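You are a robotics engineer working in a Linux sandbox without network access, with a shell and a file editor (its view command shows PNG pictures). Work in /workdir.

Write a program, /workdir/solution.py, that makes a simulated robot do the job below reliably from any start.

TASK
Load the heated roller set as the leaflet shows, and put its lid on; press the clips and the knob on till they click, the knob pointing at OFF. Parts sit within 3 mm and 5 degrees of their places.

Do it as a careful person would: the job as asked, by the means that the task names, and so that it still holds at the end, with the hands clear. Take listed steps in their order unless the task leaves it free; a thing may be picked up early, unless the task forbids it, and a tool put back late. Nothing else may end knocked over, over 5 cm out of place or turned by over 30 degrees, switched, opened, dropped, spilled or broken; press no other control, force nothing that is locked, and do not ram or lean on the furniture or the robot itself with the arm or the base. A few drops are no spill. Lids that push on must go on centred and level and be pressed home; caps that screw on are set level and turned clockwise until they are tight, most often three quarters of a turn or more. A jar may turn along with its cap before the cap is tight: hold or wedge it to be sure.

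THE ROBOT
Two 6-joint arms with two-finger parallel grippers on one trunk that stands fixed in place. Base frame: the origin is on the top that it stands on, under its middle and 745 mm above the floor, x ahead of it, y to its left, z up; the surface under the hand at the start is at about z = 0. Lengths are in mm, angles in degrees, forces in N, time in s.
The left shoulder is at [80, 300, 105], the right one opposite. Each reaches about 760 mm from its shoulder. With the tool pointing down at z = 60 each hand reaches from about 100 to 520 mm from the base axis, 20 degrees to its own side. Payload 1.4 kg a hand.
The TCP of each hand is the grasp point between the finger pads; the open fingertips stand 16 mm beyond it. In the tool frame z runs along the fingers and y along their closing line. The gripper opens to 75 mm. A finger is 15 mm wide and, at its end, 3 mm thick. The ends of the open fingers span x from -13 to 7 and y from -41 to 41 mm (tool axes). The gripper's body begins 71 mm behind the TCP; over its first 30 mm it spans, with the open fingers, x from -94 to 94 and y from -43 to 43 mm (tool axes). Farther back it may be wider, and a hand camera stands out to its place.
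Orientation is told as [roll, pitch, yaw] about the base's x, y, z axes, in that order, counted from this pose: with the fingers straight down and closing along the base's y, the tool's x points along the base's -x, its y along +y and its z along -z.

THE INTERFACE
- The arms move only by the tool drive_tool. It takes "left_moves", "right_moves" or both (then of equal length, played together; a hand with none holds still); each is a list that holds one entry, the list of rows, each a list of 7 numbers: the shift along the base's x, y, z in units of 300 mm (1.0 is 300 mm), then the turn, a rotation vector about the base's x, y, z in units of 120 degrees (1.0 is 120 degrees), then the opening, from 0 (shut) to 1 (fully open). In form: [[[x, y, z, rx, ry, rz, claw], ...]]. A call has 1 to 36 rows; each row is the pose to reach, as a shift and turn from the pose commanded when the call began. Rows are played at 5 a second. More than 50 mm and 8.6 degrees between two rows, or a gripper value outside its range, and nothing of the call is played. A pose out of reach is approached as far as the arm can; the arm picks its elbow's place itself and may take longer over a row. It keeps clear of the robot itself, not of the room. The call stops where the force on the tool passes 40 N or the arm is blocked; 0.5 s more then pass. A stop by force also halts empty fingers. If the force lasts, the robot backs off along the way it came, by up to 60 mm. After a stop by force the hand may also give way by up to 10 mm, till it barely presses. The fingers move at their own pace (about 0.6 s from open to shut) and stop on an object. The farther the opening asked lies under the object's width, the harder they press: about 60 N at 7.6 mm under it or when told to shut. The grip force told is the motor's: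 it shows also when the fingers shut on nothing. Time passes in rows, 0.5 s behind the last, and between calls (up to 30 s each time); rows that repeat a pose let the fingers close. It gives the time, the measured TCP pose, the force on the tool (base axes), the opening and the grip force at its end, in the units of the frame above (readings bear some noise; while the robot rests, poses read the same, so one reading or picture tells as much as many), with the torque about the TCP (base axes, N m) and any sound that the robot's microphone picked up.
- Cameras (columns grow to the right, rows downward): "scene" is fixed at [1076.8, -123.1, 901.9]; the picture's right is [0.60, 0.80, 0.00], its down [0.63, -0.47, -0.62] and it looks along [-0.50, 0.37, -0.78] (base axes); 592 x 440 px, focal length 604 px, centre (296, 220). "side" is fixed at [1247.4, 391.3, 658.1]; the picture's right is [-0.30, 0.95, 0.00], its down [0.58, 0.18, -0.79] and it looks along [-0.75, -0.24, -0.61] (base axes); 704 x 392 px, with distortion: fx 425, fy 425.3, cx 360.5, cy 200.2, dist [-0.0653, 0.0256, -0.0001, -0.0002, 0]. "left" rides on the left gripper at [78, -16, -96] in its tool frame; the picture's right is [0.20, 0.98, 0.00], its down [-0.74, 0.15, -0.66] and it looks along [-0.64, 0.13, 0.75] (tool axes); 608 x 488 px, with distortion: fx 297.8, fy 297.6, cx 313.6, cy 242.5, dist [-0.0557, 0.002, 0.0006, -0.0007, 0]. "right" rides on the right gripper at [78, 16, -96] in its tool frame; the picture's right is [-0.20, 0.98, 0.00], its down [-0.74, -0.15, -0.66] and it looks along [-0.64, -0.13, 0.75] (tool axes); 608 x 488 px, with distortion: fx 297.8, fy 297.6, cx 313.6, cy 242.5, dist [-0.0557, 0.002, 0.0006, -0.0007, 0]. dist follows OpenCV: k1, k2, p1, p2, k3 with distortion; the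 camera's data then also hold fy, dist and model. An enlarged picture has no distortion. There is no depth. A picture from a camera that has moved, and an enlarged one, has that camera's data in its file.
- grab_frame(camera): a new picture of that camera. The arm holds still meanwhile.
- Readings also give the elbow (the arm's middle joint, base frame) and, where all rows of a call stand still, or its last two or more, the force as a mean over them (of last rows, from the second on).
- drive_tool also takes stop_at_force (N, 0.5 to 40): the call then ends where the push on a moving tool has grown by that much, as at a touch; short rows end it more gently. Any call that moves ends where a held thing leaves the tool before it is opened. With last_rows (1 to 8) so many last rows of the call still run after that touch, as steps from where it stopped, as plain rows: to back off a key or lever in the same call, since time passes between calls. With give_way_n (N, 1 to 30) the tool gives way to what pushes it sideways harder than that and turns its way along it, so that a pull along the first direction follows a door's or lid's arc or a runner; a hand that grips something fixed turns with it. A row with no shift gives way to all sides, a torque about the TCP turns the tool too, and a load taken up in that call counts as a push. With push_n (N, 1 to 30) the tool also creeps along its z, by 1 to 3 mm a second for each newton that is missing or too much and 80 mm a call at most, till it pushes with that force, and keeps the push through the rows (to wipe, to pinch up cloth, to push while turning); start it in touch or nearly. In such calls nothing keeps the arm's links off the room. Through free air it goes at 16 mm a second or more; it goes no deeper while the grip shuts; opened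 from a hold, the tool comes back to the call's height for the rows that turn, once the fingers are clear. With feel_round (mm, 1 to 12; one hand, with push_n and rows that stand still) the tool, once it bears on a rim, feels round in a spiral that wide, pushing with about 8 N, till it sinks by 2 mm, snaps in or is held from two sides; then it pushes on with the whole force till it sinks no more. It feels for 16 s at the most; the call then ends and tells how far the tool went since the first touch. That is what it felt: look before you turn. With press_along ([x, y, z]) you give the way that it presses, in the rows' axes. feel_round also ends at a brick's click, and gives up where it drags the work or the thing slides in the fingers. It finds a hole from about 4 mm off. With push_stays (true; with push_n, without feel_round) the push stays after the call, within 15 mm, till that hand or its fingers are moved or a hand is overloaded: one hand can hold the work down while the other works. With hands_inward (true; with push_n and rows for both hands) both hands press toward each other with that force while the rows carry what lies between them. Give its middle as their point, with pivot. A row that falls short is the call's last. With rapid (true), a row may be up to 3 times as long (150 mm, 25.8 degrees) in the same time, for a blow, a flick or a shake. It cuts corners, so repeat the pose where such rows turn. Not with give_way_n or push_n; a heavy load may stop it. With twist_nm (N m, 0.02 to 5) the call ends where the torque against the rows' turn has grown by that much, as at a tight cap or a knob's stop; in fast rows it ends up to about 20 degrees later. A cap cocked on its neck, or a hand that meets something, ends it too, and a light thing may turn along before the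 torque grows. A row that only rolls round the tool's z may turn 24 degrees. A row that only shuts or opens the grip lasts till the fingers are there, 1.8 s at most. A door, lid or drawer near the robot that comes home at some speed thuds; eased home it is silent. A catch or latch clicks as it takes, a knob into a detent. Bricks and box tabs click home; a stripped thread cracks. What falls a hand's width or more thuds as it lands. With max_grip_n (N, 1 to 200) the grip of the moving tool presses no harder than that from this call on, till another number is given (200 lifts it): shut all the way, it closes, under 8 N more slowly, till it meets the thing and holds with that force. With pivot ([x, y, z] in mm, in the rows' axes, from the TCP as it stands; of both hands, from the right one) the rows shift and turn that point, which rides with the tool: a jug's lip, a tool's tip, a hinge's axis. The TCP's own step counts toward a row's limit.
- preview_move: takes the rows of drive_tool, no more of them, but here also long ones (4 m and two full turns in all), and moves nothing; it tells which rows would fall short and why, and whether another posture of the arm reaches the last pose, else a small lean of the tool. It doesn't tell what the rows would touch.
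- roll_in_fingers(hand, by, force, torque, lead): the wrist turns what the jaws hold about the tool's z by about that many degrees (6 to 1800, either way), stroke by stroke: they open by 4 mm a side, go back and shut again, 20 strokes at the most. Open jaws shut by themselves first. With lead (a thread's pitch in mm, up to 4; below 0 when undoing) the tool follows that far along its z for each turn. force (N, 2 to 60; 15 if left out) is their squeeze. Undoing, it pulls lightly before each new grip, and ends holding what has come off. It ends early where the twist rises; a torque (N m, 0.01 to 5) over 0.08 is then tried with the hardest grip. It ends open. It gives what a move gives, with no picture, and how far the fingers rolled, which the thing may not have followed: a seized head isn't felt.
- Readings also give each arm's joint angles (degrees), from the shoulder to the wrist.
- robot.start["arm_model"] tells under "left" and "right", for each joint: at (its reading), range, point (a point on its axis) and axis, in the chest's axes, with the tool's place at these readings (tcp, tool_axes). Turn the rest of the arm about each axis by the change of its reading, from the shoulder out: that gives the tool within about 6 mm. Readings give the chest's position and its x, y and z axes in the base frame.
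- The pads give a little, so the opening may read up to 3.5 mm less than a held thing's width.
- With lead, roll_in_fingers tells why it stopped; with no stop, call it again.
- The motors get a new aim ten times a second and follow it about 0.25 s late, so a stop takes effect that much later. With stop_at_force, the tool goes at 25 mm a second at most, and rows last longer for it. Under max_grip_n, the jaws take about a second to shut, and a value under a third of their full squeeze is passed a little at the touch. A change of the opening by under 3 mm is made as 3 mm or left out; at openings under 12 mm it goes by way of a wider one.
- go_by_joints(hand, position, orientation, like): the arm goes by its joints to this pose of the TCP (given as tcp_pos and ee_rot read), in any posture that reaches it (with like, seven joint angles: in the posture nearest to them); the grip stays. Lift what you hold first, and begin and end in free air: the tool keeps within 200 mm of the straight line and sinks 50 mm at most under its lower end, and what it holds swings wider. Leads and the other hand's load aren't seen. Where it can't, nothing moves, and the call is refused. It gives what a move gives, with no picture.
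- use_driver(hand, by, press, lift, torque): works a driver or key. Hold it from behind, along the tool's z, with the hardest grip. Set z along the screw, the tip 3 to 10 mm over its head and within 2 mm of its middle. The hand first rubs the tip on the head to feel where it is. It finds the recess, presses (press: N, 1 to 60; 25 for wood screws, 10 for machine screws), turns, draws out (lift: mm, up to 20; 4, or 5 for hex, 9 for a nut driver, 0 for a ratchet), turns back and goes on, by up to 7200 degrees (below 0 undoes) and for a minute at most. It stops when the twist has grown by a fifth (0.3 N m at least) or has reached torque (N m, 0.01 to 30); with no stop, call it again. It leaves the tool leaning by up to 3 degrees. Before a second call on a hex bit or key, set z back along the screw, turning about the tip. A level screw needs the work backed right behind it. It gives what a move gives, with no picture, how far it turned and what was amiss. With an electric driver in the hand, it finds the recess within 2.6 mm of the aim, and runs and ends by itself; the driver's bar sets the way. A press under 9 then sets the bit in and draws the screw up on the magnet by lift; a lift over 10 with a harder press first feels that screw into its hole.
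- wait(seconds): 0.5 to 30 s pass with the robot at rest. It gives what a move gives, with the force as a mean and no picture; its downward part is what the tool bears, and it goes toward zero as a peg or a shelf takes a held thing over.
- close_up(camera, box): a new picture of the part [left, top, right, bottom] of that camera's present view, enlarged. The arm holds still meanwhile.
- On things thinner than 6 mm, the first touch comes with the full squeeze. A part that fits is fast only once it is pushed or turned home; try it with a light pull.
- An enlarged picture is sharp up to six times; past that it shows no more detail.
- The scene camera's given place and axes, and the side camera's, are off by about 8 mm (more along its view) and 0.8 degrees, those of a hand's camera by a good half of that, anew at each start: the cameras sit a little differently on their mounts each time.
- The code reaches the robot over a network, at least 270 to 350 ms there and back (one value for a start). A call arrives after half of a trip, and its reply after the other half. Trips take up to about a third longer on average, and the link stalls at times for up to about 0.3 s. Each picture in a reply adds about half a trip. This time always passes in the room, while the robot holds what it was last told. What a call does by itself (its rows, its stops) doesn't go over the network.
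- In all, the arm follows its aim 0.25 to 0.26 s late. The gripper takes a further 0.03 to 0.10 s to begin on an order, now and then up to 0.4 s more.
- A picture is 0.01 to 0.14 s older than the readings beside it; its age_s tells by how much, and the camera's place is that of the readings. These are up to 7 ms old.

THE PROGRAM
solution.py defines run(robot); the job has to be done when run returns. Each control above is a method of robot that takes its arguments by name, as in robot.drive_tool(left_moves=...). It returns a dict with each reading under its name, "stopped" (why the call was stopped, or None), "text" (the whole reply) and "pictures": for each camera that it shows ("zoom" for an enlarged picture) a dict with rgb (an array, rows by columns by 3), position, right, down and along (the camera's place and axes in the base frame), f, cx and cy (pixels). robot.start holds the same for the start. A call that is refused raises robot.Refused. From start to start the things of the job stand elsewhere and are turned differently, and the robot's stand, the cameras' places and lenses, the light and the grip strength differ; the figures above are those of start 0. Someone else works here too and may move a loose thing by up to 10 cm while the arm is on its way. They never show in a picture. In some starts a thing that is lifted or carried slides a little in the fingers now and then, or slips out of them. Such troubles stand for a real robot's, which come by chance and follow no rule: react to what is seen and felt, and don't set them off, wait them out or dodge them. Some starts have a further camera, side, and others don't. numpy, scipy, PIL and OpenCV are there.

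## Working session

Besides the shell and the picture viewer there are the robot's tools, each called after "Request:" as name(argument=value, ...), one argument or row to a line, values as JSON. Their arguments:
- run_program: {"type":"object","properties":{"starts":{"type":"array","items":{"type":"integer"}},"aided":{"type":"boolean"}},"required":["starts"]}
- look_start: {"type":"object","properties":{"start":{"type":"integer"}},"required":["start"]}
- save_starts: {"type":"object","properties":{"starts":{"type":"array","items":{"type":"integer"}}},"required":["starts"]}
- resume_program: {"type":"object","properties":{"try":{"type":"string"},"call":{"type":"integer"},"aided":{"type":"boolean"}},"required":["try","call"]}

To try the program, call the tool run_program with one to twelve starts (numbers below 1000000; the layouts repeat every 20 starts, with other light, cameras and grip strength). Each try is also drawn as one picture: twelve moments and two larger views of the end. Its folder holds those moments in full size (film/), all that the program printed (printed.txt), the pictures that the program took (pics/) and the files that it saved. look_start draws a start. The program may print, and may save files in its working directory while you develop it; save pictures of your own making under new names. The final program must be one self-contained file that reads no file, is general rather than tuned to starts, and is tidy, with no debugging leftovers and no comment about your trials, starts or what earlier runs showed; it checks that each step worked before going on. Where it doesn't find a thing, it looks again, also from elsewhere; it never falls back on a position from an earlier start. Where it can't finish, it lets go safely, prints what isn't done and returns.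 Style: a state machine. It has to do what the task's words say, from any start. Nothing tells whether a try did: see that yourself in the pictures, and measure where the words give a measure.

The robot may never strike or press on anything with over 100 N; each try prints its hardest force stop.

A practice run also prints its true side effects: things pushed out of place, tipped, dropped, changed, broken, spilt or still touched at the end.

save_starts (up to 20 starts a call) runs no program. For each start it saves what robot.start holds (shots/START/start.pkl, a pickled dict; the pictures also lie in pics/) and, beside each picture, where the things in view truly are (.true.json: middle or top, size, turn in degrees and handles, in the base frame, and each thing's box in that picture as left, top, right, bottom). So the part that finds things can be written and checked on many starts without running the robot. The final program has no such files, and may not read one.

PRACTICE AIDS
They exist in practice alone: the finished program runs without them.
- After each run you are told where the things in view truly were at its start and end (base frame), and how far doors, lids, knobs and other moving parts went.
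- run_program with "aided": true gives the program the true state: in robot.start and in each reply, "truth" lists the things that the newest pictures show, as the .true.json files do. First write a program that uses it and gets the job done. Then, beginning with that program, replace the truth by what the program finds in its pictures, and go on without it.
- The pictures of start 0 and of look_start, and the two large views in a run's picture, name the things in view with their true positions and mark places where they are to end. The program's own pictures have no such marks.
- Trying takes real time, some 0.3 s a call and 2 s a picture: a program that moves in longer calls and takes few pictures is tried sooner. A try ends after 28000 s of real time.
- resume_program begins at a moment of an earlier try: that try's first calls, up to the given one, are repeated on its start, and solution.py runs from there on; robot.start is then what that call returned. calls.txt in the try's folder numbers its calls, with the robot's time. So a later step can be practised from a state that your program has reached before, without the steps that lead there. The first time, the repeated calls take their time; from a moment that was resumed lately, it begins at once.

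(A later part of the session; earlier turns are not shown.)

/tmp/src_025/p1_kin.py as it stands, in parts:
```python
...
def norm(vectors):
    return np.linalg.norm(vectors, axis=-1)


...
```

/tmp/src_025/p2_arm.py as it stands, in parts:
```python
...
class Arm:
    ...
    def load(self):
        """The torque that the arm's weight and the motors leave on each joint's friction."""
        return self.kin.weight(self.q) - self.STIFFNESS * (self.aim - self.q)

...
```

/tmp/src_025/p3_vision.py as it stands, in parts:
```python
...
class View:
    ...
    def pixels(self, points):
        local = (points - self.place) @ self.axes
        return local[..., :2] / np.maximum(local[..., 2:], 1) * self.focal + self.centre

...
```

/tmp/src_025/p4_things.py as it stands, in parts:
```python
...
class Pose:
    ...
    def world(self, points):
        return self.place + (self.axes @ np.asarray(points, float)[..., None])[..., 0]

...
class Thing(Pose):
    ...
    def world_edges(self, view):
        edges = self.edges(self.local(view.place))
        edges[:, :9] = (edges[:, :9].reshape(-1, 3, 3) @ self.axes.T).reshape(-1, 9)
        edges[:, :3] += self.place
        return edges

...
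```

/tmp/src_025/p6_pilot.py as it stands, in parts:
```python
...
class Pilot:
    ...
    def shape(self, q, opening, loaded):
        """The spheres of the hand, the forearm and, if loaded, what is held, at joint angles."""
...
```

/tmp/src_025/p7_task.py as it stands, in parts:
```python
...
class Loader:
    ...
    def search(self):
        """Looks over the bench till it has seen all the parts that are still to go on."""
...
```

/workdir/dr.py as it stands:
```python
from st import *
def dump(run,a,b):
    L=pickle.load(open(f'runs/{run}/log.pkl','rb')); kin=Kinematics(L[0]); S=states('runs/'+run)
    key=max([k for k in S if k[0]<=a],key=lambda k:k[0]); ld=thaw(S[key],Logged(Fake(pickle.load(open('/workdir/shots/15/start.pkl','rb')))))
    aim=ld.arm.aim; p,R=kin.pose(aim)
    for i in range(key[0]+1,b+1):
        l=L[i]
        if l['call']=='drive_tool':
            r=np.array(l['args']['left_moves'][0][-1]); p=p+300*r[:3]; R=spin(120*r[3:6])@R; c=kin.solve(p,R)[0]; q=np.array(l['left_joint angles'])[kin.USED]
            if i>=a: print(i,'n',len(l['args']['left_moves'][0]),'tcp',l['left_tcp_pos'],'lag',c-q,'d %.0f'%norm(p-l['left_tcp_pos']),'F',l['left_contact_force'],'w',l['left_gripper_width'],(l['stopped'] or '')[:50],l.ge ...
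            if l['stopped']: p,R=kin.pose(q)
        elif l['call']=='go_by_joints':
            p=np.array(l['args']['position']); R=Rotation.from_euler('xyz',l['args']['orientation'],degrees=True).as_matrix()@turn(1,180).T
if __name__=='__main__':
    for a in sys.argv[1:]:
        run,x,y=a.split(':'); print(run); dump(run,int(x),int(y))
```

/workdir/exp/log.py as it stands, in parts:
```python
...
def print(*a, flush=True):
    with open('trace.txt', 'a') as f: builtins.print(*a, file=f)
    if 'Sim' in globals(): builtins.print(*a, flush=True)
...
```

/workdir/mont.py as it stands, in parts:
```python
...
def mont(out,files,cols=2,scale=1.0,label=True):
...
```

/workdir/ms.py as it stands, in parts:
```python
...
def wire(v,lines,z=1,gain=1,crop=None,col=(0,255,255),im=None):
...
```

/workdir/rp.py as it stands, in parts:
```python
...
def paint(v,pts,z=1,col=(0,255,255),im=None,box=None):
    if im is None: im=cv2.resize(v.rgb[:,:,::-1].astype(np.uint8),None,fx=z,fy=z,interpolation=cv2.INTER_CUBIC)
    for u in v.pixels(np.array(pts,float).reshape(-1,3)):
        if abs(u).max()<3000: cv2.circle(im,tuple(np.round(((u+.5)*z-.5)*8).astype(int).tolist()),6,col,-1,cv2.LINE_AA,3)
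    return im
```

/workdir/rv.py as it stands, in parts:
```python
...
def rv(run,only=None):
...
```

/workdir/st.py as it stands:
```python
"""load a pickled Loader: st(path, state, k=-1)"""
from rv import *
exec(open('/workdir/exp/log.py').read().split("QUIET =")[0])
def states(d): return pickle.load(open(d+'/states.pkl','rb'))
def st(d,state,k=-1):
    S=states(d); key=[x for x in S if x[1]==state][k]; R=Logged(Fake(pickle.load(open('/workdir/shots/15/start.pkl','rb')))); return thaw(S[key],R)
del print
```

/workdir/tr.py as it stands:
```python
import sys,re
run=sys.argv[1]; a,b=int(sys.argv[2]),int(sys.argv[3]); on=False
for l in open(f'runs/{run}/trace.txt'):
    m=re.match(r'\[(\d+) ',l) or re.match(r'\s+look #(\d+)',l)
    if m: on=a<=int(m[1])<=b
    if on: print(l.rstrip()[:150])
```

```bash
cd /workdir && echo 30; python3 tr.py 025_start30 240 290 | grep -v '^    fit' ; python3 tr.py 025_start30 372 399;  echo 36; python3 tr.py 025_start36 326 392; python3 dr.py 025_start36:350:360 025_start31:453:461
```

```text
30
  look #240   0.0 0.0 0.0 at [217.7  56.1  54.9] lean 56 heading -69
[240 488s] grasp
[245 498s] carry
  look #247  seen 46.0 0.98 1.8 at [611.4 208.5 177.9] lean 56 heading -31
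[247 502s] align
  look #249  seen 32.0 1.0 5.3 at [667.7 162.5 146.8] lean 54 heading -32
[254 516s] insert
inserted [12.  -0.1 45.1] 4.0
[257 523s] align
  look #259   1.0 0.0 0.0 at [673.3 166.4 164.4] lean 57 heading -32
[264 536s] insert
inserted [10.6 -4.9 45.4] 4.0
[267 543s] align
  look #269   0.0 0.0 0.0 at [674.5 161.2 173. ] lean 58 heading -31
[274 556s] insert
inserted [10.5 -6.5 45.2] 4.0
[277 564s] align
  look #279   3.0 0.0 0.0 at [675.3 164.6 160.8] lean 56 heading -31
[284 576s] insert
inserted [11.9 -4.  45.1] 4.0
small roller: it did not go on
[287 584s] recover
[288 586s] carry
  look #290  seen 43.0 1.0 1.2 at [603.6 189.7 176.6] lean 56 heading -22
[290 588s] align
  look #373 due seen 82.0 0.88 2.8 at [487.6 267.4  76.8] lean 16 heading -5
  look #375  seen 37.0 0.86 0.4 at [479.3 260.7  31.1] lean 15 heading -6
[375 752s] grasp
[380 762s] carry
  look #382  seen 53.0 0.83 1.2 at [418.9  42.7 123.5] lean 18 heading -5
    fit clip [424.1  43.2  93.1] 1.00 0.52 moved [ 1.3  0.6 -0.5]
    fit clip [423.1  43.   95.1] 1.00 0.50 moved [0.4 0.3 1.4]
[383 767s] align
  look #385  seen 41.0 0.78 0.6 at [431.6  47.5 106.8] lean 16 heading -4
    fit clip [435.7  48.1  76.5] 1.00 0.52 moved [-0.  -0.   0.4]
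    fit clip [435.1  48.   77.8] 1.00 0.52 moved [-0.6 -0.1  1.7]
[391 781s] insert
inserted [-2.1 -0.7 15.3] 10.0
[393 785s] release
[395 789s] press
  look #397  seen 54.0 0.87 2.9 at [433.5  46.9 114.8] lean 13 heading -1
    fit clip [434.9  43.5  51.2] 0.50 1.07 moved [0. 0. 0.]
seated clip 0.5 1.07 [0. 0. 0.] [0. 0. 0.]
clip: it is not on its seat
[398 791s] recover
36
[326 646s] verify
  look #327  seen 57.0 0.88 1.2 at [438.1  70.1 117.6] lean 13 heading 0
    fit clip [439.5  69.6  48.7] 0.85 0.87 moved [-0.7 -0.4 -2.5]
seated clip 0.85 0.87 [-0.7 -0.4 -2.5] [-1.1  0.4  0.4]
[327 646s] choose
[327 646s] approach
  look #329  seen 53.0 0.92 1.3 at [548.6 288.   78.7] lean 16 heading 8
  look #331  seen 49.0 0.76 1.2 at [557.1 288.4  39.9] lean 17 heading 3
[331 655s] grasp
[335 664s] carry
  look #337  seen 63.0 0.78 4.4 at [431.  104.6 134.3] lean 17 heading -3
    fit clip [435.6 104.7 101.1] 0.97 0.58 moved [ 0.6  0.1 -0.3]
    fit clip [435.5 104.6 101.6] 1.00 0.58 moved [0.4 0.  0.3]
[338 669s] align
  look #340  seen 52.0 0.79 2.9 at [436.7 104.2 112.9] lean 14 heading -1
    fit clip [439.6 104.4  79.7] 1.00 0.58 moved [-0.  -0.1  0.2]
    fit clip [439.5 104.4  80.1] 1.00 0.58 moved [-0.2 -0.1  0.6]
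[345 681s] insert
inserted [ 1.7 -1.4 10.5] 6.0
[347 686s] release
[349 689s] press
  look #351  seen 59.0 0.75 3.2 at [437.2 102.8 112.3] lean 13 heading 0
    fit clip [440.6 104.3  48.7] 0.98 0.87 moved [ 0.4  0.8 -2.5]
seated clip 0.98 0.87 [ 0.4  0.8 -2.5] [ 0.5 -0.6 -0.3]
pushed 12 [ 2.6 -1.9 14.6] [ 6.4 -6.3 10.4] False
pushed 22 [-0.2 -1.4 21.2] [ 6.  -6.2 10.1] False
pushed 31 [-1.1 -0.5 28. ] [ 5.2 -5.5  5.6] False
STOPPED 359 stopped in row 4 (left hand): the arm was blocked (hand on something outside); the commanded pose is now the measured one
clip: it did not click
[360 707s] recover
[362 711s] search
  look #366  seen 43.0 0.91 1.0 at [419.3  90.3 134.4] lean 31 heading -69
  look #368  seen 28.0 0.89 1.1 at [323.  132.3 148. ] lean 10 heading -95
  look #370 due seen 80.0 0.88 10.2 at [471.3 294.7 107.5] lean 20 heading -84
  look #372 due seen 86.0 0.84 2.2 at [313.3 264.7 147.3] lean 10 heading -95
  look #374   0.0 0.0 0.0 at [239.1 134.2 147.8] lean 10 heading -117
  look #376   0.0 0.0 0.0 at [236.6 245.5 111.5] lean 9 heading -116
  look #378 due seen 110.0 0.9 2.3 at [578.4 335.7 116.7] lean 40 heading -55
  look #380 due seen 74.0 0.76 2.7 at [562.6 297.6 213. ] lean 42 heading -34
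[380 764s] choose
[380 764s] approach
  look #382  seen 66.0 0.88 1.6 at [615.3 288.3  81.4] lean 32 heading -7
  look #384   19.0 0.0 0.0 at [614.  287.3  42.9] lean 32 heading -6
[384 773s] grasp
[386 778s] carry
  look #388  seen 51.0 0.82 4.3 at [408.  103.1 133.7] lean 33 heading 2
    fit clip [412.7 103.3  98.4] 0.82 0.73 moved [0.1 0.1 0. ]
    fit clip [405.4 101.7 101.1] 0.65 0.82 moved [-7.3 -1.5  2.7]
[389 783s] align
  look #391  seen 50.0 0.86 2.7 at [432.8 106.4 113.7] lean 31 heading 2
    fit clip [436.4 107.   78.4] 0.70 0.73 moved [-0.2 -0.1  0.1]
    fit clip [436.6 107.1  78.3] 0.45 0.73 moved [0. 0. 0.]
025_start36
350 n 7 tcp [431.2, 107.4, 113.4] lag [-0.2 -0.7 -0.  -0.2  0.1  0.2] d 6 F [-0.2, -1.0, -0.5] w 27.4  
353 n 5 tcp [431.3, 107.6, 107.2] lag [-0.1 -0.6 -0.2 -0.2  0.  -0.1] d 6 F [-6.5, 4.0, -4.7] w 27.4  
354 n 8 tcp [434.6, 108.2, 100.7] lag [ 0.   0.3  0.3 -0.1 -0.5 -0.2] d 4 F [1.8, -1.6, 2.9] w 27.6  
355 n 1 tcp [435.7, 102.6, 103.0] lag [-0.2  0.7  0.2  0.9  0.4 -0.3] d 8 F [3.6, -3.2, 3.4] w 0.0  
356 n 5 tcp [437.3, 102.1, 100.1] lag [-0.2  3.7  2.4  1.2  0.5 -0.1] d 40 F [2.6, -1.9, 14.6] w 0.0  
357 n 5 tcp [436.6, 102.5, 98.5] lag [-0.2  6.4  4.1  1.3  0.7 -0.1] d 66 F [-0.2, -1.4, 21.2] w 0.0  
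358 n 5 tcp [435.5, 103.3, 92.8] lag [-0.2  8.3  5.5  1.2  0.8 -0.1] d 86 F [-1.1, -0.5, 28.0] w 0.0  
359 n 5 tcp [437.5, 101.6, 101.2] lag [-0.2 11.3  7.1  1.5  1.2 -0.1] d 114 F [-1.7, 0.3, 4.6] w 0.0 stopped in row 4 (left hand): the arm was blocked  
360 n 5 tcp [437.4, 101.1, 101.5] lag [-0.2 -0.4 -0.5  0.   0.1 -0.1] d 6 F [0.2, -0.7, 3.5] w 0.0  
025_start31
453 n 8 tcp [433.7, 166.3, 95.1] lag [-0.1  0.7 -0.2  0.6  0.1 -0.2] d 5 F [-0.8, -0.7, -0.5] w 27.2  
454 n 1 tcp [433.9, 166.8, 94.9] lag [-0.1  0.7 -0.2  0.5 -0.  -0.2] d 4 F [-0.8, 1.3, 0.2] w 23.2  
455 n 6 tcp [433.6, 166.6, 93.2] lag [ 0.4  3.6  2.   0.4  1.  -0.7] d 35 F [1.4, 0.3, 12.7] w 23.2  
456 n 6 tcp [433.4, 167.1, 92.3] lag [ 0.2  6.1  3.9  0.4  0.7 -0.3] d 60 F [-2.3, 0.6, 19.5] w 23.2  
457 n 5 tcp [431.4, 168.0, 87.1] lag [ 0.2  8.1  5.   0.5  0.6 -0.3] d 77 F [-0.4, 0.9, 25.9] w 23.2  
458 n 5 tcp [431.1, 167.4, 86.1] lag [ 0.1  9.9  6.1  0.5  0.7 -0.3] d 94 F [1.1, 0.6, 33.0] w 23.2  
459 n 5 tcp [433.9, 168.5, 92.3] lag [ 0.4 11.2  5.4 -0.2  1.  -0.2] d 97 F [9.1, -2.6, 8.4] w 23.0 stopped in row 3 (left hand): the arm was blocked; snap
460 n 5 tcp [433.9, 168.3, 92.7] lag [ 0.1  0.4 -0.5  0.4  0.4 -0.3] d 1 F [7.1, -2.1, 5.6] w 23.0  
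461 n 1 tcp [431.8, 168.9, 90.3] lag [ 0.1  0.4 -1.1  0.5  0.4 -0.3] d 4 F [2.9, -1.3, 2.8] w 27.0  
```

```bash
cd /workdir && python3 dr.py 025_start30:246:257 025_start30:384:396 025_start36:339:349; python3 rv.py 3 330 025_start30:249,259,290,385,397 025_start36:340,351,366,391
```

```text
025_start30
246 n 18 tcp [613.8, 215.7, 176.5] lag [ 0.1 -2.1  2.4 -2.9  0.8 -1.3] d 11 F [6.4, 0.7, 2.2] w 19.9  
248 n 9 tcp [670.4, 172.3, 149.6] lag [-0.6 -3.4  3.2 -3.8  0.4 -3. ] d 25 F [15.8, -2.9, 4.2] w 19.9  
250 n 5 tcp [675.4, 174.3, 157.4] lag [-0.5 -2.1  2.1 -1.7  0.3 -1.8] d 14 F [-3.3, -0.9, -2.9] w 19.9  
251 n 5 tcp [678.0, 172.3, 150.9] lag [-0.4 -2.9  2.3 -1.4  0.8 -1.9] d 20 F [-5.4, -0.5, -3.3] w 19.9  
252 n 5 tcp [672.7, 173.6, 159.5] lag [-0.4 -2.3  3.3 -3.6  0.8 -1.7] d 14 F [9.2, -0.9, 3.9] w 19.9  
253 n 5 tcp [680.8, 172.1, 153.9] lag [-0.5 -3.3  3.1 -1.3  0.8 -1.9] d 19 F [-3.7, 0.1, -3.9] w 19.9  
254 n 5 tcp [674.3, 171.7, 146.2] lag [-0.6 -4.   4.1 -3.9  0.6 -2.9] d 27 F [5.3, -0.1, 0.4] w 19.9  
255 n 5 tcp [681.4, 172.4, 157.2] lag [-0.4 -3.1  4.4 -2.2  0.8 -2. ] d 11 F [-4.0, 0.3, -2.7] w 19.9  
256 n 12 tcp [682.8, 175.1, 144.8] lag [ 0.1  0.1  1.5  1.   1.4 -3. ] d 18 F [-11.2, 1.7, -2.2] w 19.9  
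257 n 7 tcp [672.6, 173.1, 168.8] lag [-0.6 -2.5  3.6 -3.5  0.6 -1.7] d 14 F [-6.1, 0.5, -2.4] w 19.9  
025_start30
384 n 7 tcp [435.1, 54.0, 111.0] lag [ 0.2 -1.1  0.4 -0.1  1.6 -2.3] d 8 F [7.2, -4.0, 4.2] w 23.5  
387 n 5 tcp [435.9, 49.6, 107.0] lag [-0.4 -0.9  0.4  0.5  1.1 -2.7] d 10 F [5.2, -2.8, 2.5] w 23.5  
388 n 5 tcp [430.9, 50.9, 107.6] lag [-0.4 -0.2 -0.2  0.1  1.5 -2.8] d 10 F [5.0, -5.1, 3.3] w 23.5  
389 n 5 tcp [434.4, 49.0, 103.4] lag [-0.4 -0.9  0.1  1.1  1.4 -2.7] d 13 F [2.9, -3.3, 1.8] w 23.5  
390 n 5 tcp [430.6, 51.7, 105.4] lag [-0.4 -0.5 -0.   0.3  1.4 -2.7] d 10 F [1.1, -0.7, 0.9] w 23.5  
391 n 5 tcp [432.4, 51.6, 102.8] lag [-0.4 -0.9  0.1  0.7  1.2 -2.7] d 11 F [3.7, -4.3, 1.3] w 23.5  
392 n 5 tcp [431.8, 51.7, 99.2] lag [-0.4 -0.4  0.3  0.3  1.3 -2.7] d 10 F [4.5, -4.9, 4.4] w 23.5  
393 n 6 tcp [432.8, 51.0, 99.1] lag [-0.4  0.4  0.2  0.4  1.3 -2.7] d 10 F [-1.4, 0.2, 2.2] w 23.5  
394 n 1 tcp [432.7, 51.1, 98.9] lag [-0.4  0.4  0.2  0.4  1.3 -2.7] d 10 F [0.2, -1.7, 2.5] w 27.4  
395 n 6 tcp [432.4, 52.5, 123.3] lag [-0.4 -0.4  0.8  0.2  1.3 -2.7] d 10 F [3.5, -3.4, 3.8] w 27.4  
396 n 7 tcp [436.2, 54.2, 117.7] lag [ 0.2 -0.4  0.8  0.3  1.6 -2.7] d 7 F [2.5, -1.5, 2.3] w 27.4  
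025_start36
339 n 7 tcp [430.3, 108.4, 113.5] lag [ 0.  -0.7 -0.4 -0.2  0.2 -0.2] d 7 F [-0.1, 0.3, -0.9] w 23.4  
342 n 5 tcp [431.1, 108.4, 108.2] lag [-0.1 -0.7 -0.4 -0.1  0.1  0. ] d 7 F [-2.5, 0.7, -3.0] w 23.4  
343 n 5 tcp [430.8, 107.8, 111.3] lag [-0.1 -0.3 -0.5 -0.1 -0.1 -0.2] d 4 F [0.4, -0.3, -1.4] w 23.4  
344 n 5 tcp [431.7, 107.7, 110.3] lag [-0.1 -0.3 -0.4  0.   0.   0.1] d 5 F [-1.7, 0.5, -3.1] w 23.4  
345 n 5 tcp [431.5, 107.7, 108.0] lag [-0.1 -0.6 -0.4 -0.1  0.  -0.2] d 6 F [1.8, -0.1, -0.1] w 23.4  
346 n 5 tcp [432.0, 108.1, 102.1] lag [-0.1 -0.4 -0.4 -0.1 -0.2 -0.1] d 5 F [-1.1, -0.1, -1.9] w 23.4  
347 n 7 tcp [433.0, 106.7, 95.1] lag [-0.1 -0.3  0.3 -0.4 -0.1  0.1] d 1 F [0.1, -0.1, -0.3] w 23.4  
348 n 1 tcp [433.3, 107.2, 95.0] lag [-0.  -0.3  0.3 -0.4  0.   0.1] d 1 F [0.2, -0.3, -0.9] w 27.4  
349 n 6 tcp [434.1, 107.3, 118.1] lag [-0.1 -0.6 -0.6  0.3 -0.1 -0.1] d 6 F [-1.1, 0.7, -2.0] w 27.4  
```

View /workdir/v/a.png

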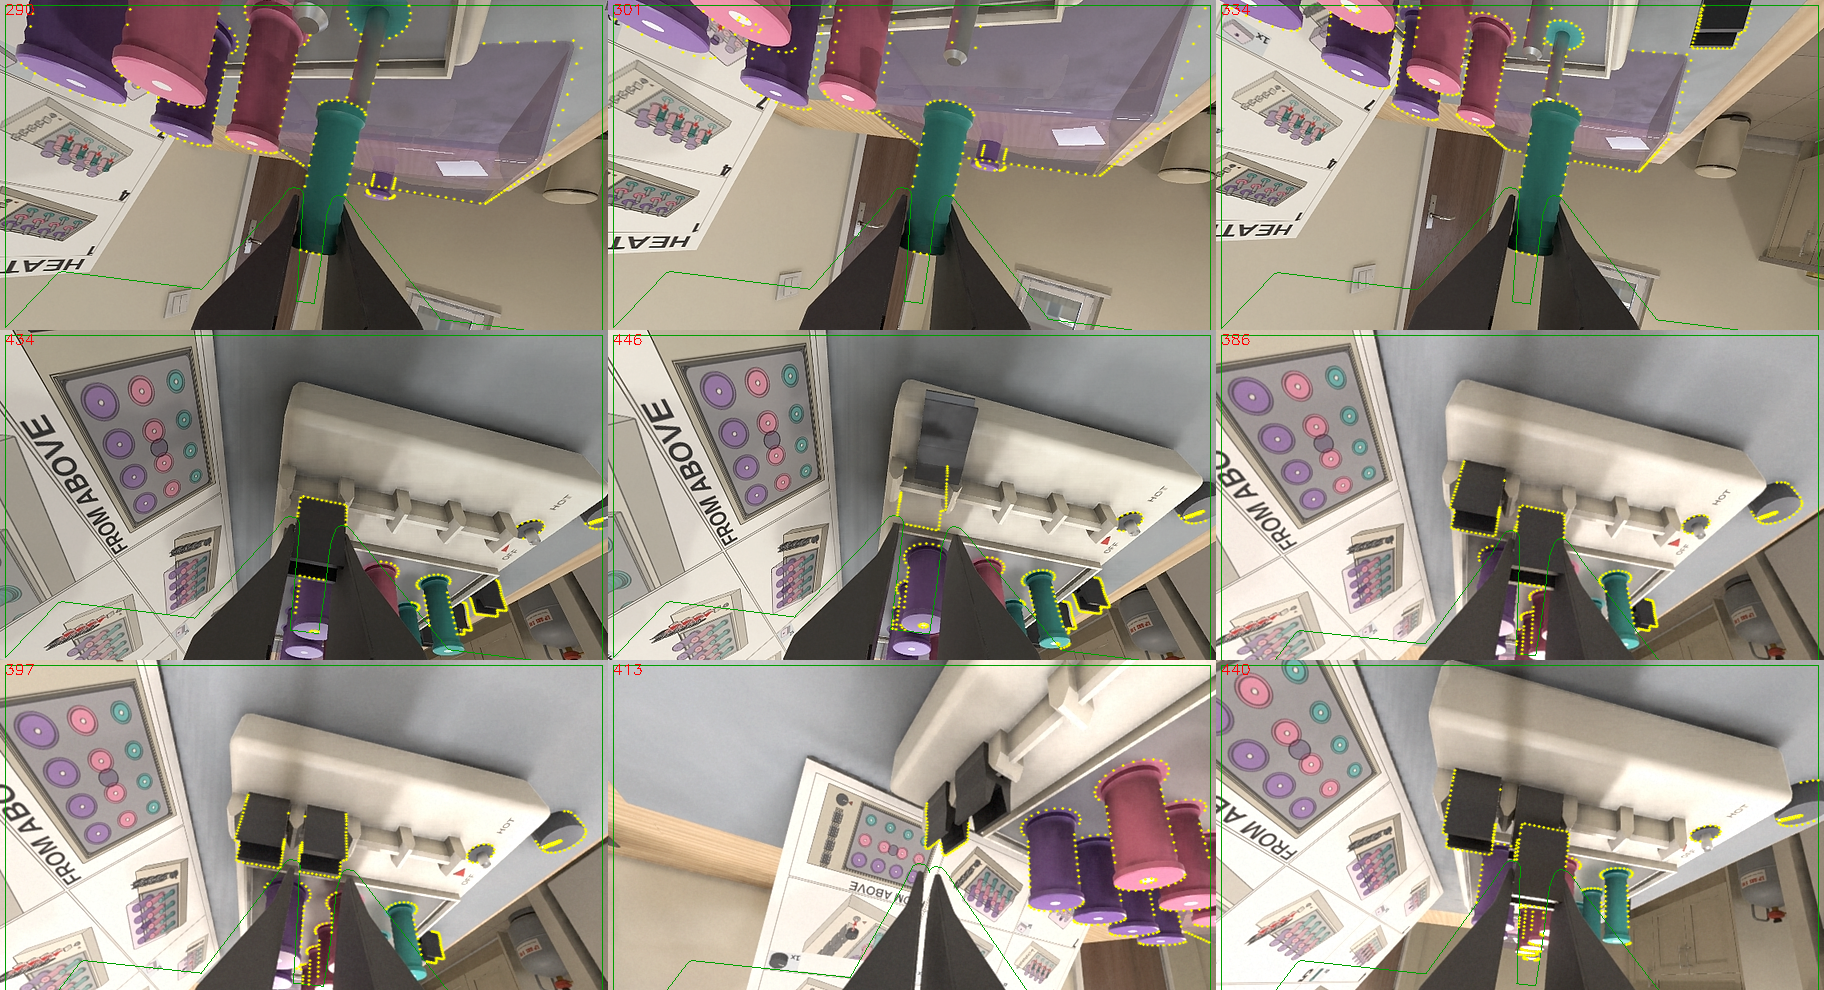

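```bash
cd /workdir && for s in 28 29 30 31 35 36 37 39; do echo -n "$s: "; grep -E '^pushed.*True|^SOUND.*snap' runs/025_start$s/trace.txt | grep pushed | awk '{printf "%s(%s) ", $2, $0 ~ /\]/ ? gensub(/^[^\[]*\[ *[-0-9.]+ +[-0-9.]+ +([-0-9.]+) *\].*/,"\\1",1) : ""}'; echo; done; echo 28; python3 tr.py 025_start28 0 34; echo 33; python3 tr.py 025_start33 0 30; grep -h -E 'inserted' runs/025_start{28,29,31,35,37,39}/trace.txt | awk '{print}' | tr -d '[]' | awk '{printf "%s,%s,%s(%s) ", $2,$3,$4,$5}'
```

```text
28: 22(17.8) 
29: 22(20.7) 22(21.2) 22(20.6) 12(8.5) 12(9.8) 
30: 12(14.6) 12(14.4) 12(13.9) 
31: 22(17.7) 12(8.8) 22(21.1) 12(11.4) 
35: 22(16.5) 22(19.8) 12(14.5) 12(12.2) 12(11.2) 
36: 22(18.) 
37: 22(17.8) 31(25.6) 38(31.2) 22(18.7) 22(18.6) 
39: 31(25.) 22(17.3) 22(16.6) 31(26.2) 31(24.5) 
28
[0 0s] find_heater
[2 1s] calibrate
  look #4 due seen 312.0 0.96 2.1 at [486.  160.1 172.9] lean 28 heading -37
  look #6 due  322.0 0.81 53.1 at [500.4 165.  164.9] lean 23 heading -55
  look #8 due  280.0 0.9 51.0 at [479.8 175.5 152.2] lean 45 heading -30
  look #10 due  254.0 0.9 46.1 at [495.3 136.2 126.9] lean 55 heading -10
  look #12 due  331.0 0.44 32.9 at [482.3 103.9 170.2] lean 25 heading 10
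  look #14 due seen 309.0 0.98 39.0 at [473.5  97.  158.2] lean 23 heading 25
  look #16 due seen 288.0 0.94 17.8 at [416.1 134.1 162.5] lean 12 heading -10
large roller: the heater's rings were not seen well enough
[16 27s] recover
[18 30s] search
  look #20 due seen 255.0 0.98 0.9 at [459.5 294.5 144.7] lean 10 heading -70
  look #22 due seen 222.0 0.97 2.7 at [579.6 307.1 131.2] lean 31 heading -39
    fit clip [544.7 267.4   9. ] 0.42 1.03 moved [0. 0. 0.]
  look #24 due seen 149.0 0.96 4.2 at [545.1 227.7 220.7] lean 40 heading -20
  look #26 due seen 89.0 0.98 2.8 at [305.6 234.5 147.2] lean 0 heading -65
  look #28 due seen 151.0 0.91 0.8 at [225.7 240.2 147.7] lean 0 heading -74
[28 65s] choose
[28 65s] approach
  look #30   0.0 0.0 0.0 at [203.1 143.3  98.3] lean 52 heading -3
  look #32   0.0 0.0 0.0 at [204.7 141.5  61.7] lean 52 heading 3
[32 76s] grasp
33
[0 0s] find_heater
[2 1s] calibrate
  look #4 due seen 319.0 0.92 0.7 at [512.1 159.8 169.4] lean 27 heading -40
  look #6 due seen 310.0 0.97 1.6 at [528.3 184.3 158.7] lean 31 heading -69
  look #8 due seen 279.0 0.95 1.7 at [504.8 166.  150.9] lean 45 heading -30
  look #10 due seen 246.0 0.93 2.6 at [521.8 125.9 127. ] lean 55 heading -10
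  look #12 due seen 303.0 0.96 0.6 at [503.6 111.4 171.7] lean 25 heading -5
  look #14 due seen 305.0 0.99 0.5 at [495.1  99.5 161.3] lean 24 heading 10
  look #16 due seen 287.0 0.97 2.6 at [451.6 118.1 157.1] lean 21 heading -9
[16 27s] search
  look #18 due seen 203.0 0.96 2.1 at [460.9 294.8 144.9] lean 10 heading -69
  look #20 due seen 230.0 0.98 1.3 at [574.1 306.9 129.1] lean 30 heading -41
  look #22 due seen 242.0 0.94 2.8 at [545.8 225.6 219.5] lean 40 heading -20
  look #24  seen 24.0 0.96 0.4 at [306.7 235.2 146.6] lean 0 heading -40
  look #26 due seen 93.0 0.92 2.2 at [224.3 239.4 146.2] lean 0 heading -127
[26 62s] choose
[26 62s] approach
  look #28   0.0 0.0 0.0 at [203.5 148.6 101.6] lean 60 heading -9
  look #30   0.0 0.0 0.0 at [202.5 147.5  64. ] lean 60 heading -9
[30 74s] grasp
0.3,0.4,3.8(8.0) 3.1,-1.,6.6(4.0) 0.4,-0.8,2.4(4.0) 0.6,-0.5,5.(4.0) -0.1,-0.3,4.7(4.0) 7.7,-2.4,23.(4.0) -0.3,-0.5,4.8(4.0) -0.,0.5,3.9(4.0) -0.6,-1.2,2.6(4.0) 4.5,-0.9,5.5(4.0) 0.2,-0.6,2.3(4.0) 0.3,0.3,1.9(4.0) 1.7,0.4,8.6(6.0) -0.5,0.4,0.5(4.0) 0.1,0.8,1.6(4.0) -0.3,-0.2,-0.9(4.0) -0.4,-1.4,4.3(4.0) 12.4,-4.,45.3(12.0) -0.6,0.3,8.2(10.0) 3.8,-0.6,4.3(4.0) -0.1,-0.9,0.5(4.0) -0.2,-0.2,1.8(4.0) -0.4,-0.3,0.5(4.0) 5.3,0.2,27.1(30.0) 0.5,-1.1,1.4(4.0) -2.1,-1.,0.9(4.0) 1.,-0.4,10.1(8.0) 0.9,-0.9,5.1(6.0) 0.6,-0.3,10.2(6.0) 1.4,-0.9,9.1(6.0) -0.5,1.1,4.1(1.0) 0.6,1.5,0.(4.0) 24.6,-7.3,45.3(4.0) 0.7,-0.9,21.9(4.0) 1.3,-0.2,5.9(4.0) 1.5,1.3,5.(4.0) 1.4,3.6,10.(4.0) 16.9,-2.6,46.2(4.0) -0.1,0.9,3.8(4.0) 6.9,-2.8,31.5(4.0) 1.5,-1.2,7.(4.0) 0.8,0.6,4.8(4.0) 0.6,-0.,4.4(4.0) -0.7,0.4,13.2(4.0) -0.8,0.3,7.8(4.0) 2.1,0.5,10.1(6.0) 0.9,0.5,9.8(6.0) 3.1,0.7,13.9(6.0) 6.3,-5.,20.3(6.0) 3.6,-2.9,13.7(6.0) 0.3,-0.9,4.9(1.0) -0.6,0.7,-0.1(4.0) -0.2,-0.2,1.4(4.0) 0.5,1.,2.7(4.0) 0.8,0.8,1.6(4.0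) -0.9,-0.1,0.3(4.0) -0.2,0.9,-0.1(4.0) 0.1,-1.1,1.1(4.0) 0.5,-0.4,3.5(4.0) -0.2,0.1,2.4(4.0) -0.5,0.1,3.1(4.0) 10.9,-2.2,17.7(4.0) 0.1,0.2,4.2(4.0) 1.7,0.9,7.5(6.0) 1.,-0.9,9.3(6.0) 1.7,-0.6,9.2(6.0) 2.3,0.4,10.4(6.0) -0.7,0.1,7.2(1.0) -0.6,0.6,2.4(4.0) -0.2,-0.2,1.5(4.0) 1.3,0.6,5.4(4.0) 0.2,-0.5,4.5(4.0) -0.2,-0.9,10.(12.0) 0.9,-0.1,3.5(4.0) 0.8,0.4,6.2(4.0) -0.4,-0.9,0.6(4.0) -0.3,0.,0.5(4.0) 0.6,-0.4,-0.(4.0) 0.,0.2,0.9(4.0) 0.2,-0.6,1.(4.0) 1.9,-0.8,8.1(6.0) 0.8,1.1,4.4(6.0) 0.7,1.1,3.8(6.0) 0.4,0.3,4.7(6.0) -0.1,1.6,1.6(1.0) 1.5,-0.9,8.7(-2.0) 1.1,-4.,8.6(-2.0) -0.6,-2.4,8.5(-2.0) -0.7,1.2,8.(-2.0) -3.2,-2.9,9.3(-2.0) -0.,-4.9,9.4(-2.0) 0.6,-1.2,7.9(-2.0) -0.6,-3.,7.4(-2.0) 5.6,-1.6,9.3(-2.0) -1.5,-3.3,7.2(-2.0) 1.5,-0.4,9.4(-2.0) 1.8,-1.3,8.7(-2.0) -2.8,-2.4,7.3(-2.0) 2.2,-2.2,8.1(-2.0) -2.,-0.7,7.(-2.0) -2.3,-4.,6.8(-2.0) 0.2,-0.6,-0.2(4.0) -0.2,-0.4,3.1(4.0) 1.,-0.6,3.7(4.0) 0.7,0.2,6.(4.0) -0.2,0.7,1.5(4.0) -0.2,-0.4,0.4(4.0) -0.4,-0.5,3.(4.0) -0.4,0.3,2.9(4.0) 0.2,-0.1,3.3(4.0) 0.9,-0.8,2.9(4.0) -0.6,0.7,2.(4.0) 4.3,-1.,45.(4.0) -0.9,1.6,1.1(4.0) 0.6,-0.7,5.9(8.0) 0.,0.4,5.8(8.0) 0.8,0.6,8.8(8.0) -0.1,-0.3,10.1(6.0) 0.1,-0.2,1.(1.0) 2.6,0.6,9.7(-2.0) -1.6,-1.,8.1(-2.0) 1.9,-1.3,9.1(-2.0) 2.3,1.1,7.6(-2.0) 2.3,-0.4,8.(-2.0) 3.4,-0.1,5.7(-2.0) -1.9,-1.,8.7(-2.0) -4.,-7.4,6.1(-2.0) 4.1,1.3,7.(-2.0) -0.9,-2.4,7.4(-2.0) 2.8,-1.,6.(-2.0) -0.1,-2.1,7.6(-2.0) -2.9,-2.6,7.5(-2.0) 4.8,-0.6,7.5(-2.0) -0.6,-1.3,9.5(-2.0) -0.5,-3.8,9.1(-2.0) 6.2,2.4,7.1(-2.0) -4.3,-4.,7.1(-2.0) 3.1,0.1,6.6(-2.0) -0.5,-1.5,7.(-2.0) 2.3,-1.9,6.5(-2.0) 5.6,0.3,6.6(-2.0) -2.9,-3.3,7.1(-2.0) 3.9,-3.4,6.9(-2.0) 
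```

```bash
cd /workdir && ls runs | tr '\n' ' '; cat > tx4.py <<'E'
import pickle,glob,numpy as np
for f in sorted(glob.glob('runs/*/log.pkl')):
    try: L=pickle.load(open(f,'rb'))
    except Exception as e: continue
    if not isinstance(L,list): continue
    for i,l in enumerate(L):
        if isinstance(l,dict) and 'left the tool' in str(l.get('stopped')):
            print(f,i,l['stopped'][:30],[(L[k].get('left_tcp_pos'),L[k].get('left_gripper_width'),L[k].get('time')) for k in (i-2,i-1,i)])
E
python3 tx4.py; grep -h 'fit ' runs/025_start*/trace.txt | python3 -c "
import sys,re,numpy as np
for l in sys.stdin:
    m=re.search(r'\] ([\d.]+) ([\d.]+) moved \[(.*)\]',l)
    if m and float(m[1])>.8 and np.linalg.norm([float(x) for x in m[3].split()])>5: print(l.rstrip())
" | head -30; cat runs/025_start33/calls.txt | sed -n '1,4p;295,301p'
```

```text
002_start1 003_start0 004_start1 004_start15 004_start4 004_start6 005_start13 006_start15 007_start15 007_start16 007_start17 008_start15 008_start16 008_start17 009_start15 010_start16 011_start16 012_start16 013_start16 014_start14 014_start19 015_start14 015_start19 016_start14 016_start19 017_start19 018_start19 019_start19 020_start19 021_start19 022_start19 023_start19 024_start20 024_start21 024_start22 024_start23 024_start24 024_start25 024_start26 024_start27 025_start28 025_start29 025_start30 025_start31 025_start32 025_start33 025_start34 025_start35 025_start36 025_start37 025_start38 025_start39 runs/025_start36/log.pkl 77 stopped in row 6 (left hand):  [([284.1, 219.2, 58.2], 31.9, 166.3), ([284.8, 219.0, 82.8], 31.9, 168.8), ([342.5, 184.9, 151.0], 0.0, 171.5)]
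    fit medium roller [477.3 154.3  53.5] 0.82 0.90 moved [-3.6  3.8  2.3]
    fit clip [399.3  78.8  55.5] 0.81 1.07 moved [-3.8 -0.1  4.3]
    fit medium roller [592.6 117.  105.7] 1.00 0.40 moved [-4.3 -0.2  3.1]
    fit medium roller [489.9 123.   53.7] 0.83 0.92 moved [-3.9  3.9  2.5]
    fit small roller [564.5 176.6 112.2] 0.94 0.40 moved [ 6.  -0.9 -5.3]
    fit small roller [603.2 168.3  98.1] 1.00 0.43 moved [ 4.8 -0.5 -3.2]
    fit small roller [523.6 175.6 112.7] 0.88 0.66 moved [ 5.5 -2.5 -3.7]
    fit small roller [554.2 167.6  96.4] 0.89 0.36 moved [ 8.8 -2.2 -6.4]
    fit small roller [491.1 173.2  52.9] 0.88 1.00 moved [-4.   3.   1.7]
    fit large roller [539.5  82.9 119.1] 0.95 0.48 moved [ 6.3 -2.5 -5.8]
    fit medium roller [516.9 139.6 121.9] 1.00 0.48 moved [-4.5  0.1  2.9]
    fit clip [432.  112.7  81.1] 0.82 0.75 moved [-5.5 -0.5  1.2]
    fit large roller [573.9  76.   97.2] 1.00 0.40 moved [ 4.4 -2.5 -3.1]
    fit small roller [546.8 187.8 113.1] 0.83 0.72 moved [ 5.2 -1.1 -3.1]
    fit large roller [659.5  69.2 101.8] 1.00 0.74 moved [-4.7  1.7  0.2]
    fit large roller [534.   85.2 122.2] 0.84 0.45 moved [-4.6  0.4  2.2]
    fit large roller [532.   67.1  91.5] 0.95 0.48 moved [ 7.3 -3.4 -8.3]
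    fit medium roller [549.6 128.3 109.9] 0.94 0.38 moved [ 6.6 -2.8 -3.5]
    fit large roller [541.3 118.3 123.5] 0.89 0.45 moved [-4.1  0.5  3.4]
    fit large roller [553.1  75.1  94.9] 0.94 0.43 moved [ 5.9 -2.2 -5.1]
    fit medium roller [555.4 125.8  94.8] 0.89 0.43 moved [ 7.3 -2.3 -5. ]
    fit medium roller [545.6 130.3  52.2] 1.00 0.50 moved [-4.9  0.9  1. ]
    fit small roller [530.1 186.2 110.6] 1.00 0.43 moved [ 7.6 -2.2 -6.1]
    fit medium roller [579.3 141.9  90.9] 0.93 0.33 moved [ 8.8 -2.8 -5.8]
    fit clip [453.5 102.5  85.2] 0.81 0.78 moved [8.2 0.9 0.2]
    fit clip [449.7  92.7  89.5] 0.83 0.70 moved [7.3 0.3 0.8]
    fit clip [454.5  85.   86.5] 0.89 0.63 moved [6.6 0.2 0.4]
    fit clip [469.7 105.1  82.5] 0.91 0.72 moved [13.   1.   0.8]
    fit large roller [527.3  97.3 110.7] 0.90 0.50 moved [ 5.3 -1.9 -7.2]
    fit large roller [564.1  88.2  86.5] 0.88 0.40 moved [ 6.4 -1.7 -6.2]
1 1.1 s go_by_joints
2 1.5 s close_up
3 5.1 s drive_tool
4 5.4 s close_up
295 612.7 s drive_tool
296 615.0 s drive_tool
297 618.9 s drive_tool
298 619.3 s close_up
299 623.3 s drive_tool
300 623.7 s close_up
301 630.5 s drive_tool
```

View /workdir/runs/025_start33/film.png

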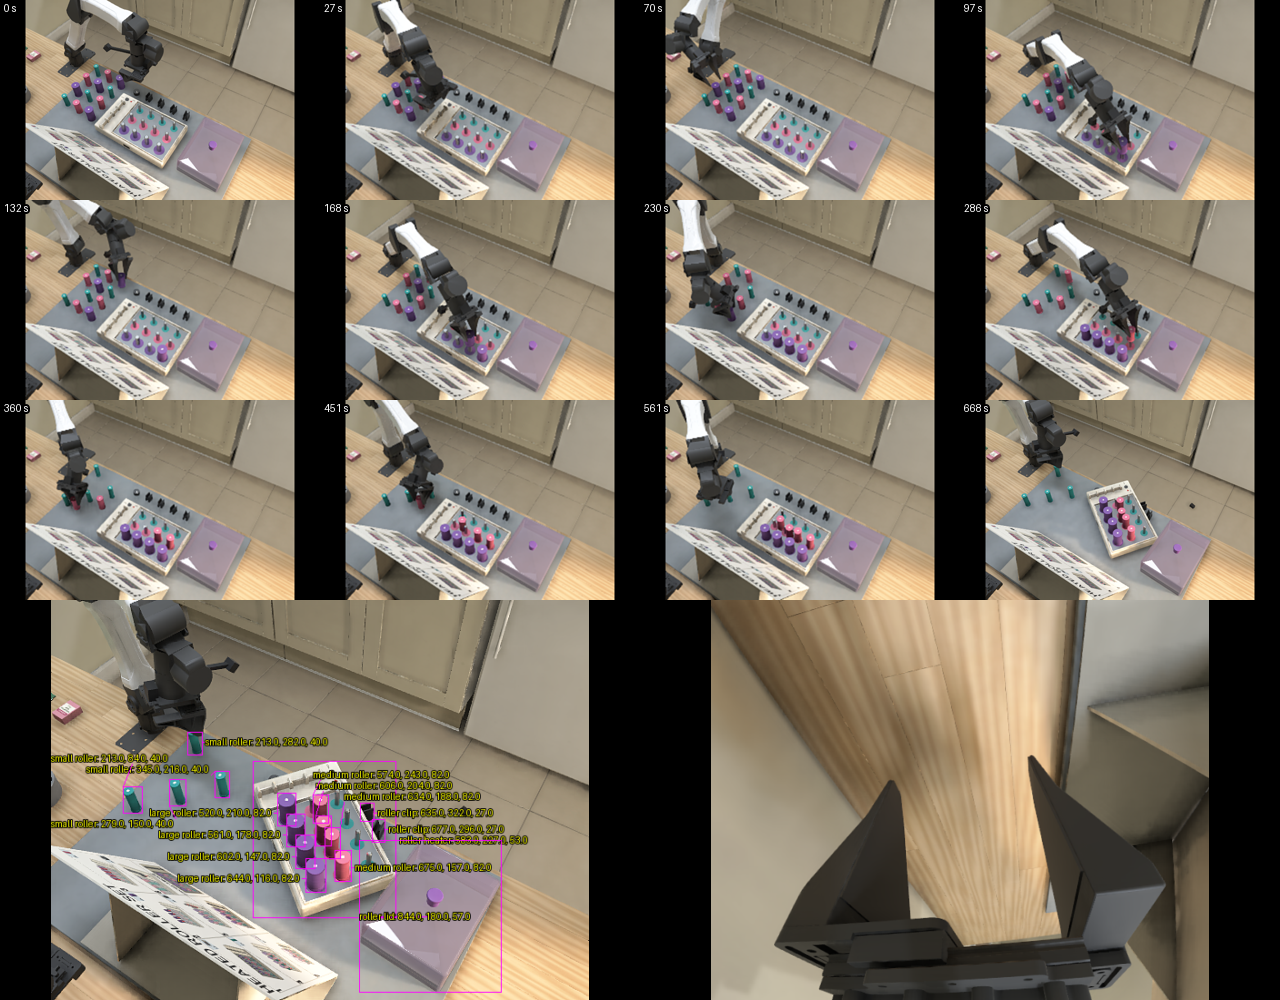

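```bash
cd /workdir && python3 tr.py 025_start29 330 345 | grep -v seated; python3 tr.py 025_start34 128 149| grep -v seated;  python3 tr.py 025_start39 66 80| grep -v seated; python3 dr.py 025_start34:143:153; ls runs/025_start29/film; grep -E 'fit (clip|medium roller|large roller) \[[0-9. ]* 9\. \]' runs/025_start{29,34,39}/trace.txt | head -20
```

```text
[331 644s] verify
  look #332  seen 54.0 0.81 0.3 at [408.6  50.9 119.4] lean 12 heading 2
    fit clip [413.3  48.   48.6] 0.78 0.85 moved [-0.3  0.  -2.6]
[332 644s] choose
[332 644s] approach
  look #334  seen 55.0 0.89 0.8 at [528.8 262.4  76.8] lean 16 heading 6
    fit clip [539.5 262.9   9. ] 0.50 1.27 moved [0. 0. 0.]
    fit clip [536.5 261.4   9. ] 0.50 1.27 moved [0. 0. 0.]
clip: things are not where they were
[334 650s] recover
[336 655s] search
  look #338 due seen 94.0 0.8 11.0 at [437.8 292.6 137.5] lean 22 heading -35
[338 659s] choose
[338 659s] approach
  look #340  seen 64.0 0.92 5.9 at [533.4 261.6  78.5] lean 16 heading -0
  look #342  seen 40.0 0.82 0.3 at [534.  262.9  38.4] lean 16 heading 3
[342 669s] grasp
  look #129 due seen 217.0 0.97 3.8 at [501.9 112.  154.2] lean 28 heading -50
    fit large roller [521.7  98.5  51.1] 0.94 0.62 moved [-2.1  1.2 -0.1]
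[129 268s] choose
[129 268s] approach
  look #131   0.0 0.0 0.0 at [225.2 217.6 100.6] lean 56 heading 9
  look #133   0.0 0.0 0.0 at [225.5 221.4  88.8] lean 56 heading 8
    fit medium roller [294.8 292.4   6.5] 0.57 1.00 moved [ 6.6  4.2 -2.5]
    fit medium roller [291.5  90.8   9. ] 0.50 1.00 moved [0. 0. 0.]
    fit medium roller [290.   92.3   9. ] 0.43 1.00 moved [0. 0. 0.]
[133 275s] grasp
[138 285s] carry
[138 285s] set_down
  look #146 due seen 85.0 0.96 3.4 at [219.1  64.3 191.4] lean 8 heading -31
[146 305s] choose
[146 305s] approach
  look #148 due seen 80.0 0.95 15.6 at [213.6  59.8 192.2] lean 8 heading -28
medium roller: things are not where they were
[148 307s] recover
medium roller: row 1 steps farther than a row can; nothing moved
[149 309s] recover
medium roller: row 1 steps farther than a row can; nothing moved
[67 145s] release
[69 149s] verify
  look #70 due seen 87.0 0.98 1.7 at [611.6  86.  145.8] lean 48 heading -21
    fit large roller [606.6  87.3  51.2] 1.00 0.34 moved [-1.7  0.7  0. ]
[70 149s] choose
[70 149s] approach
  look #72 due seen 130.0 0.82 1.0 at [340.1  83.2 101.4] lean 37 heading 18
    fit medium roller [337.2 157.7   9. ] 0.14 0.86 moved [0. 0. 0.]
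    fit medium roller [334.2 156.2   9. ] 0.12 0.82 moved [0. 0. 0.]
large roller: things are not where they were
[72 154s] recover
[74 158s] search
  look #76  seen 69.0 0.91 0.3 at [303.7 111.1 142.8] lean 12 heading -35
[76 162s] choose
[76 162s] approach
  look #78 due seen 108.0 0.83 0.2 at [342.4  80.7 102.3] lean 40 heading 15
    fit knob [420.3 284.2   9. ] 0.50 0.56 moved [0. 0. 0.]
  look #80   0.0 0.0 0.0 at [342.6  81.8  62.2] lean 40 heading 18
    fit large roller [340.1  81.2   9. ] 0.50 0.98 moved [0. 0. 0.]
    fit large roller [340.1  81.2   9. ] 0.49 0.98 moved [0. 0. 0.]
[80 170s] grasp
025_start34
143 n 1 tcp [238.0, 54.5, 83.3] lag [ 0.   1.5  3.2 -5.  -1.8 -4.6] d 16 F [-0.4, 4.8, -3.8] w 42.5  
144 n 7 tcp [239.3, 52.4, 133.8] lag [ 0.3 -0.5  5.9 -6.3 -0.9 -4.5] d 23 F [3.4, -2.2, 3.3] w 42.5  
145 n 14 tcp [210.8, 70.4, 190.7] lag [-0.6 -0.1  4.6 -4.8 -3.7 -8.2] d 20 F [-3.0, 6.9, -6.2] w 42.5  
147 n 18 tcp [208.7, 72.4, 192.7] lag [ -82.3  -10.4   44.3  -11.6  -58.6 -117.9] d 245 F [-2.5, 5.2, -6.0] w 42.5  
149 n 1 tcp [208.6, 72.4, 192.9] lag [ -82.3  -10.4   44.3  -11.7  -58.6 -118. ] d 245 F [-2.0, 5.1, -5.1] w 48.8  
150 n 1 tcp [208.5, 72.1, 193.0] lag [ -82.3  -10.4   44.4  -11.7  -58.6 -118.2] d 245 F [-1.1, 3.8, -4.5] w 54.8  
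151 n 1 tcp [208.5, 72.0, 193.1] lag [ -82.3  -10.4   44.4  -11.7  -58.6 -118.3] d 245 F [-1.5, 3.8, -5.0] w 60.7  
152 n 1 tcp [208.5, 71.9, 193.2] lag [ -82.3  -10.4   44.4  -11.7  -58.6 -118.3] d 245 F [-0.9, 3.2, -3.0] w 66.6  
153 n 1 tcp [208.8, 71.8, 193.0] lag [ -82.3  -10.4   44.4  -11.7  -58.6 -118.2] d 245 F [-0.1, 2.4, -3.0] w 72.5  
00_0s.png
01_32s.png
02_89s.png
03_118s.png
04_171s.png
05_217s.png
06_303s.png
07_383s.png
08_530s.png
09_655s.png
10_853s.png
11_935s.png
runs/025_start29/trace.txt:    fit large roller [265.4 198.6   9. ] 0.48 0.62 moved [0. 0. 0.]
runs/025_start29/trace.txt:    fit large roller [268.4 198.6   9. ] 0.42 0.62 moved [0. 0. 0.]
runs/025_start29/trace.txt:    fit clip [539.5 262.9   9. ] 0.50 1.27 moved [0. 0. 0.]
runs/025_start29/trace.txt:    fit clip [536.5 261.4   9. ] 0.50 1.27 moved [0. 0. 0.]
runs/025_start34/trace.txt:    fit medium roller [291.5  90.8   9. ] 0.50 1.00 moved [0. 0. 0.]
runs/025_start34/trace.txt:    fit medium roller [290.   92.3   9. ] 0.43 1.00 moved [0. 0. 0.]
runs/025_start39/trace.txt:    fit medium roller [337.2 157.7   9. ] 0.14 0.86 moved [0. 0. 0.]
runs/025_start39/trace.txt:    fit medium roller [334.2 156.2   9. ] 0.12 0.82 moved [0. 0. 0.]
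runs/025_start39/trace.txt:    fit large roller [340.1  81.2   9. ] 0.50 0.98 moved [0. 0. 0.]
runs/025_start39/trace.txt:    fit large roller [340.1  81.2   9. ] 0.49 0.98 moved [0. 0. 0.]
runs/025_start39/trace.txt:    fit clip [490.6 284.5   9. ] 0.38 1.30 moved [0. 0. 0.]
```

```bash
cd /workdir && cat > l1.py <<'E'
from rv import *
ims=[]
for run,k in (('025_start39',516),('025_start37',504),('025_start39',486),('025_start31',500)):
    v=rv(run,[k])[k]; lid=[t for t in v.things if isinstance(t,Lid)][0]
    p=v.pixels(lid.world(np.array(list(product((-107,107),(-81,81),(0,96)))))); a=np.maximum(p.min(0)-15,0).astype(int); b=np.minimum(p.max(0)+15,v.size).astype(int)
    z=min(900/(b[0]-a[0]),600/(b[1]-a[1])); im=wire(v,[],z,1.3); e=lid.world_edges(v); paint(v,e[:,:3],z,(0,255,255),im)
    im=im[int(a[1]*z):int(b[1]*z),int(a[0]*z):int(b[0]*z)]; o=np.zeros((600,900,3),np.uint8); o[:im.shape[0],:im.shape[1]]=im[:600,:900]; ims.append(o[::-1,::-1])
mont('v/a.png',ims,2)
E
python3 l1.py
```

```text
Traceback (most recent call last):
  File "/workdir/l1.py", line 4, in <module>
    v=rv(run,[k])[k]; lid=[t for t in v.things if isinstance(t,Lid)][0]
                          ~~~~~~~~~~~~~~~~~~~~~~~~~~~~~~~~~~~~~~~~~~^^^
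IndexError: list index out of range
```

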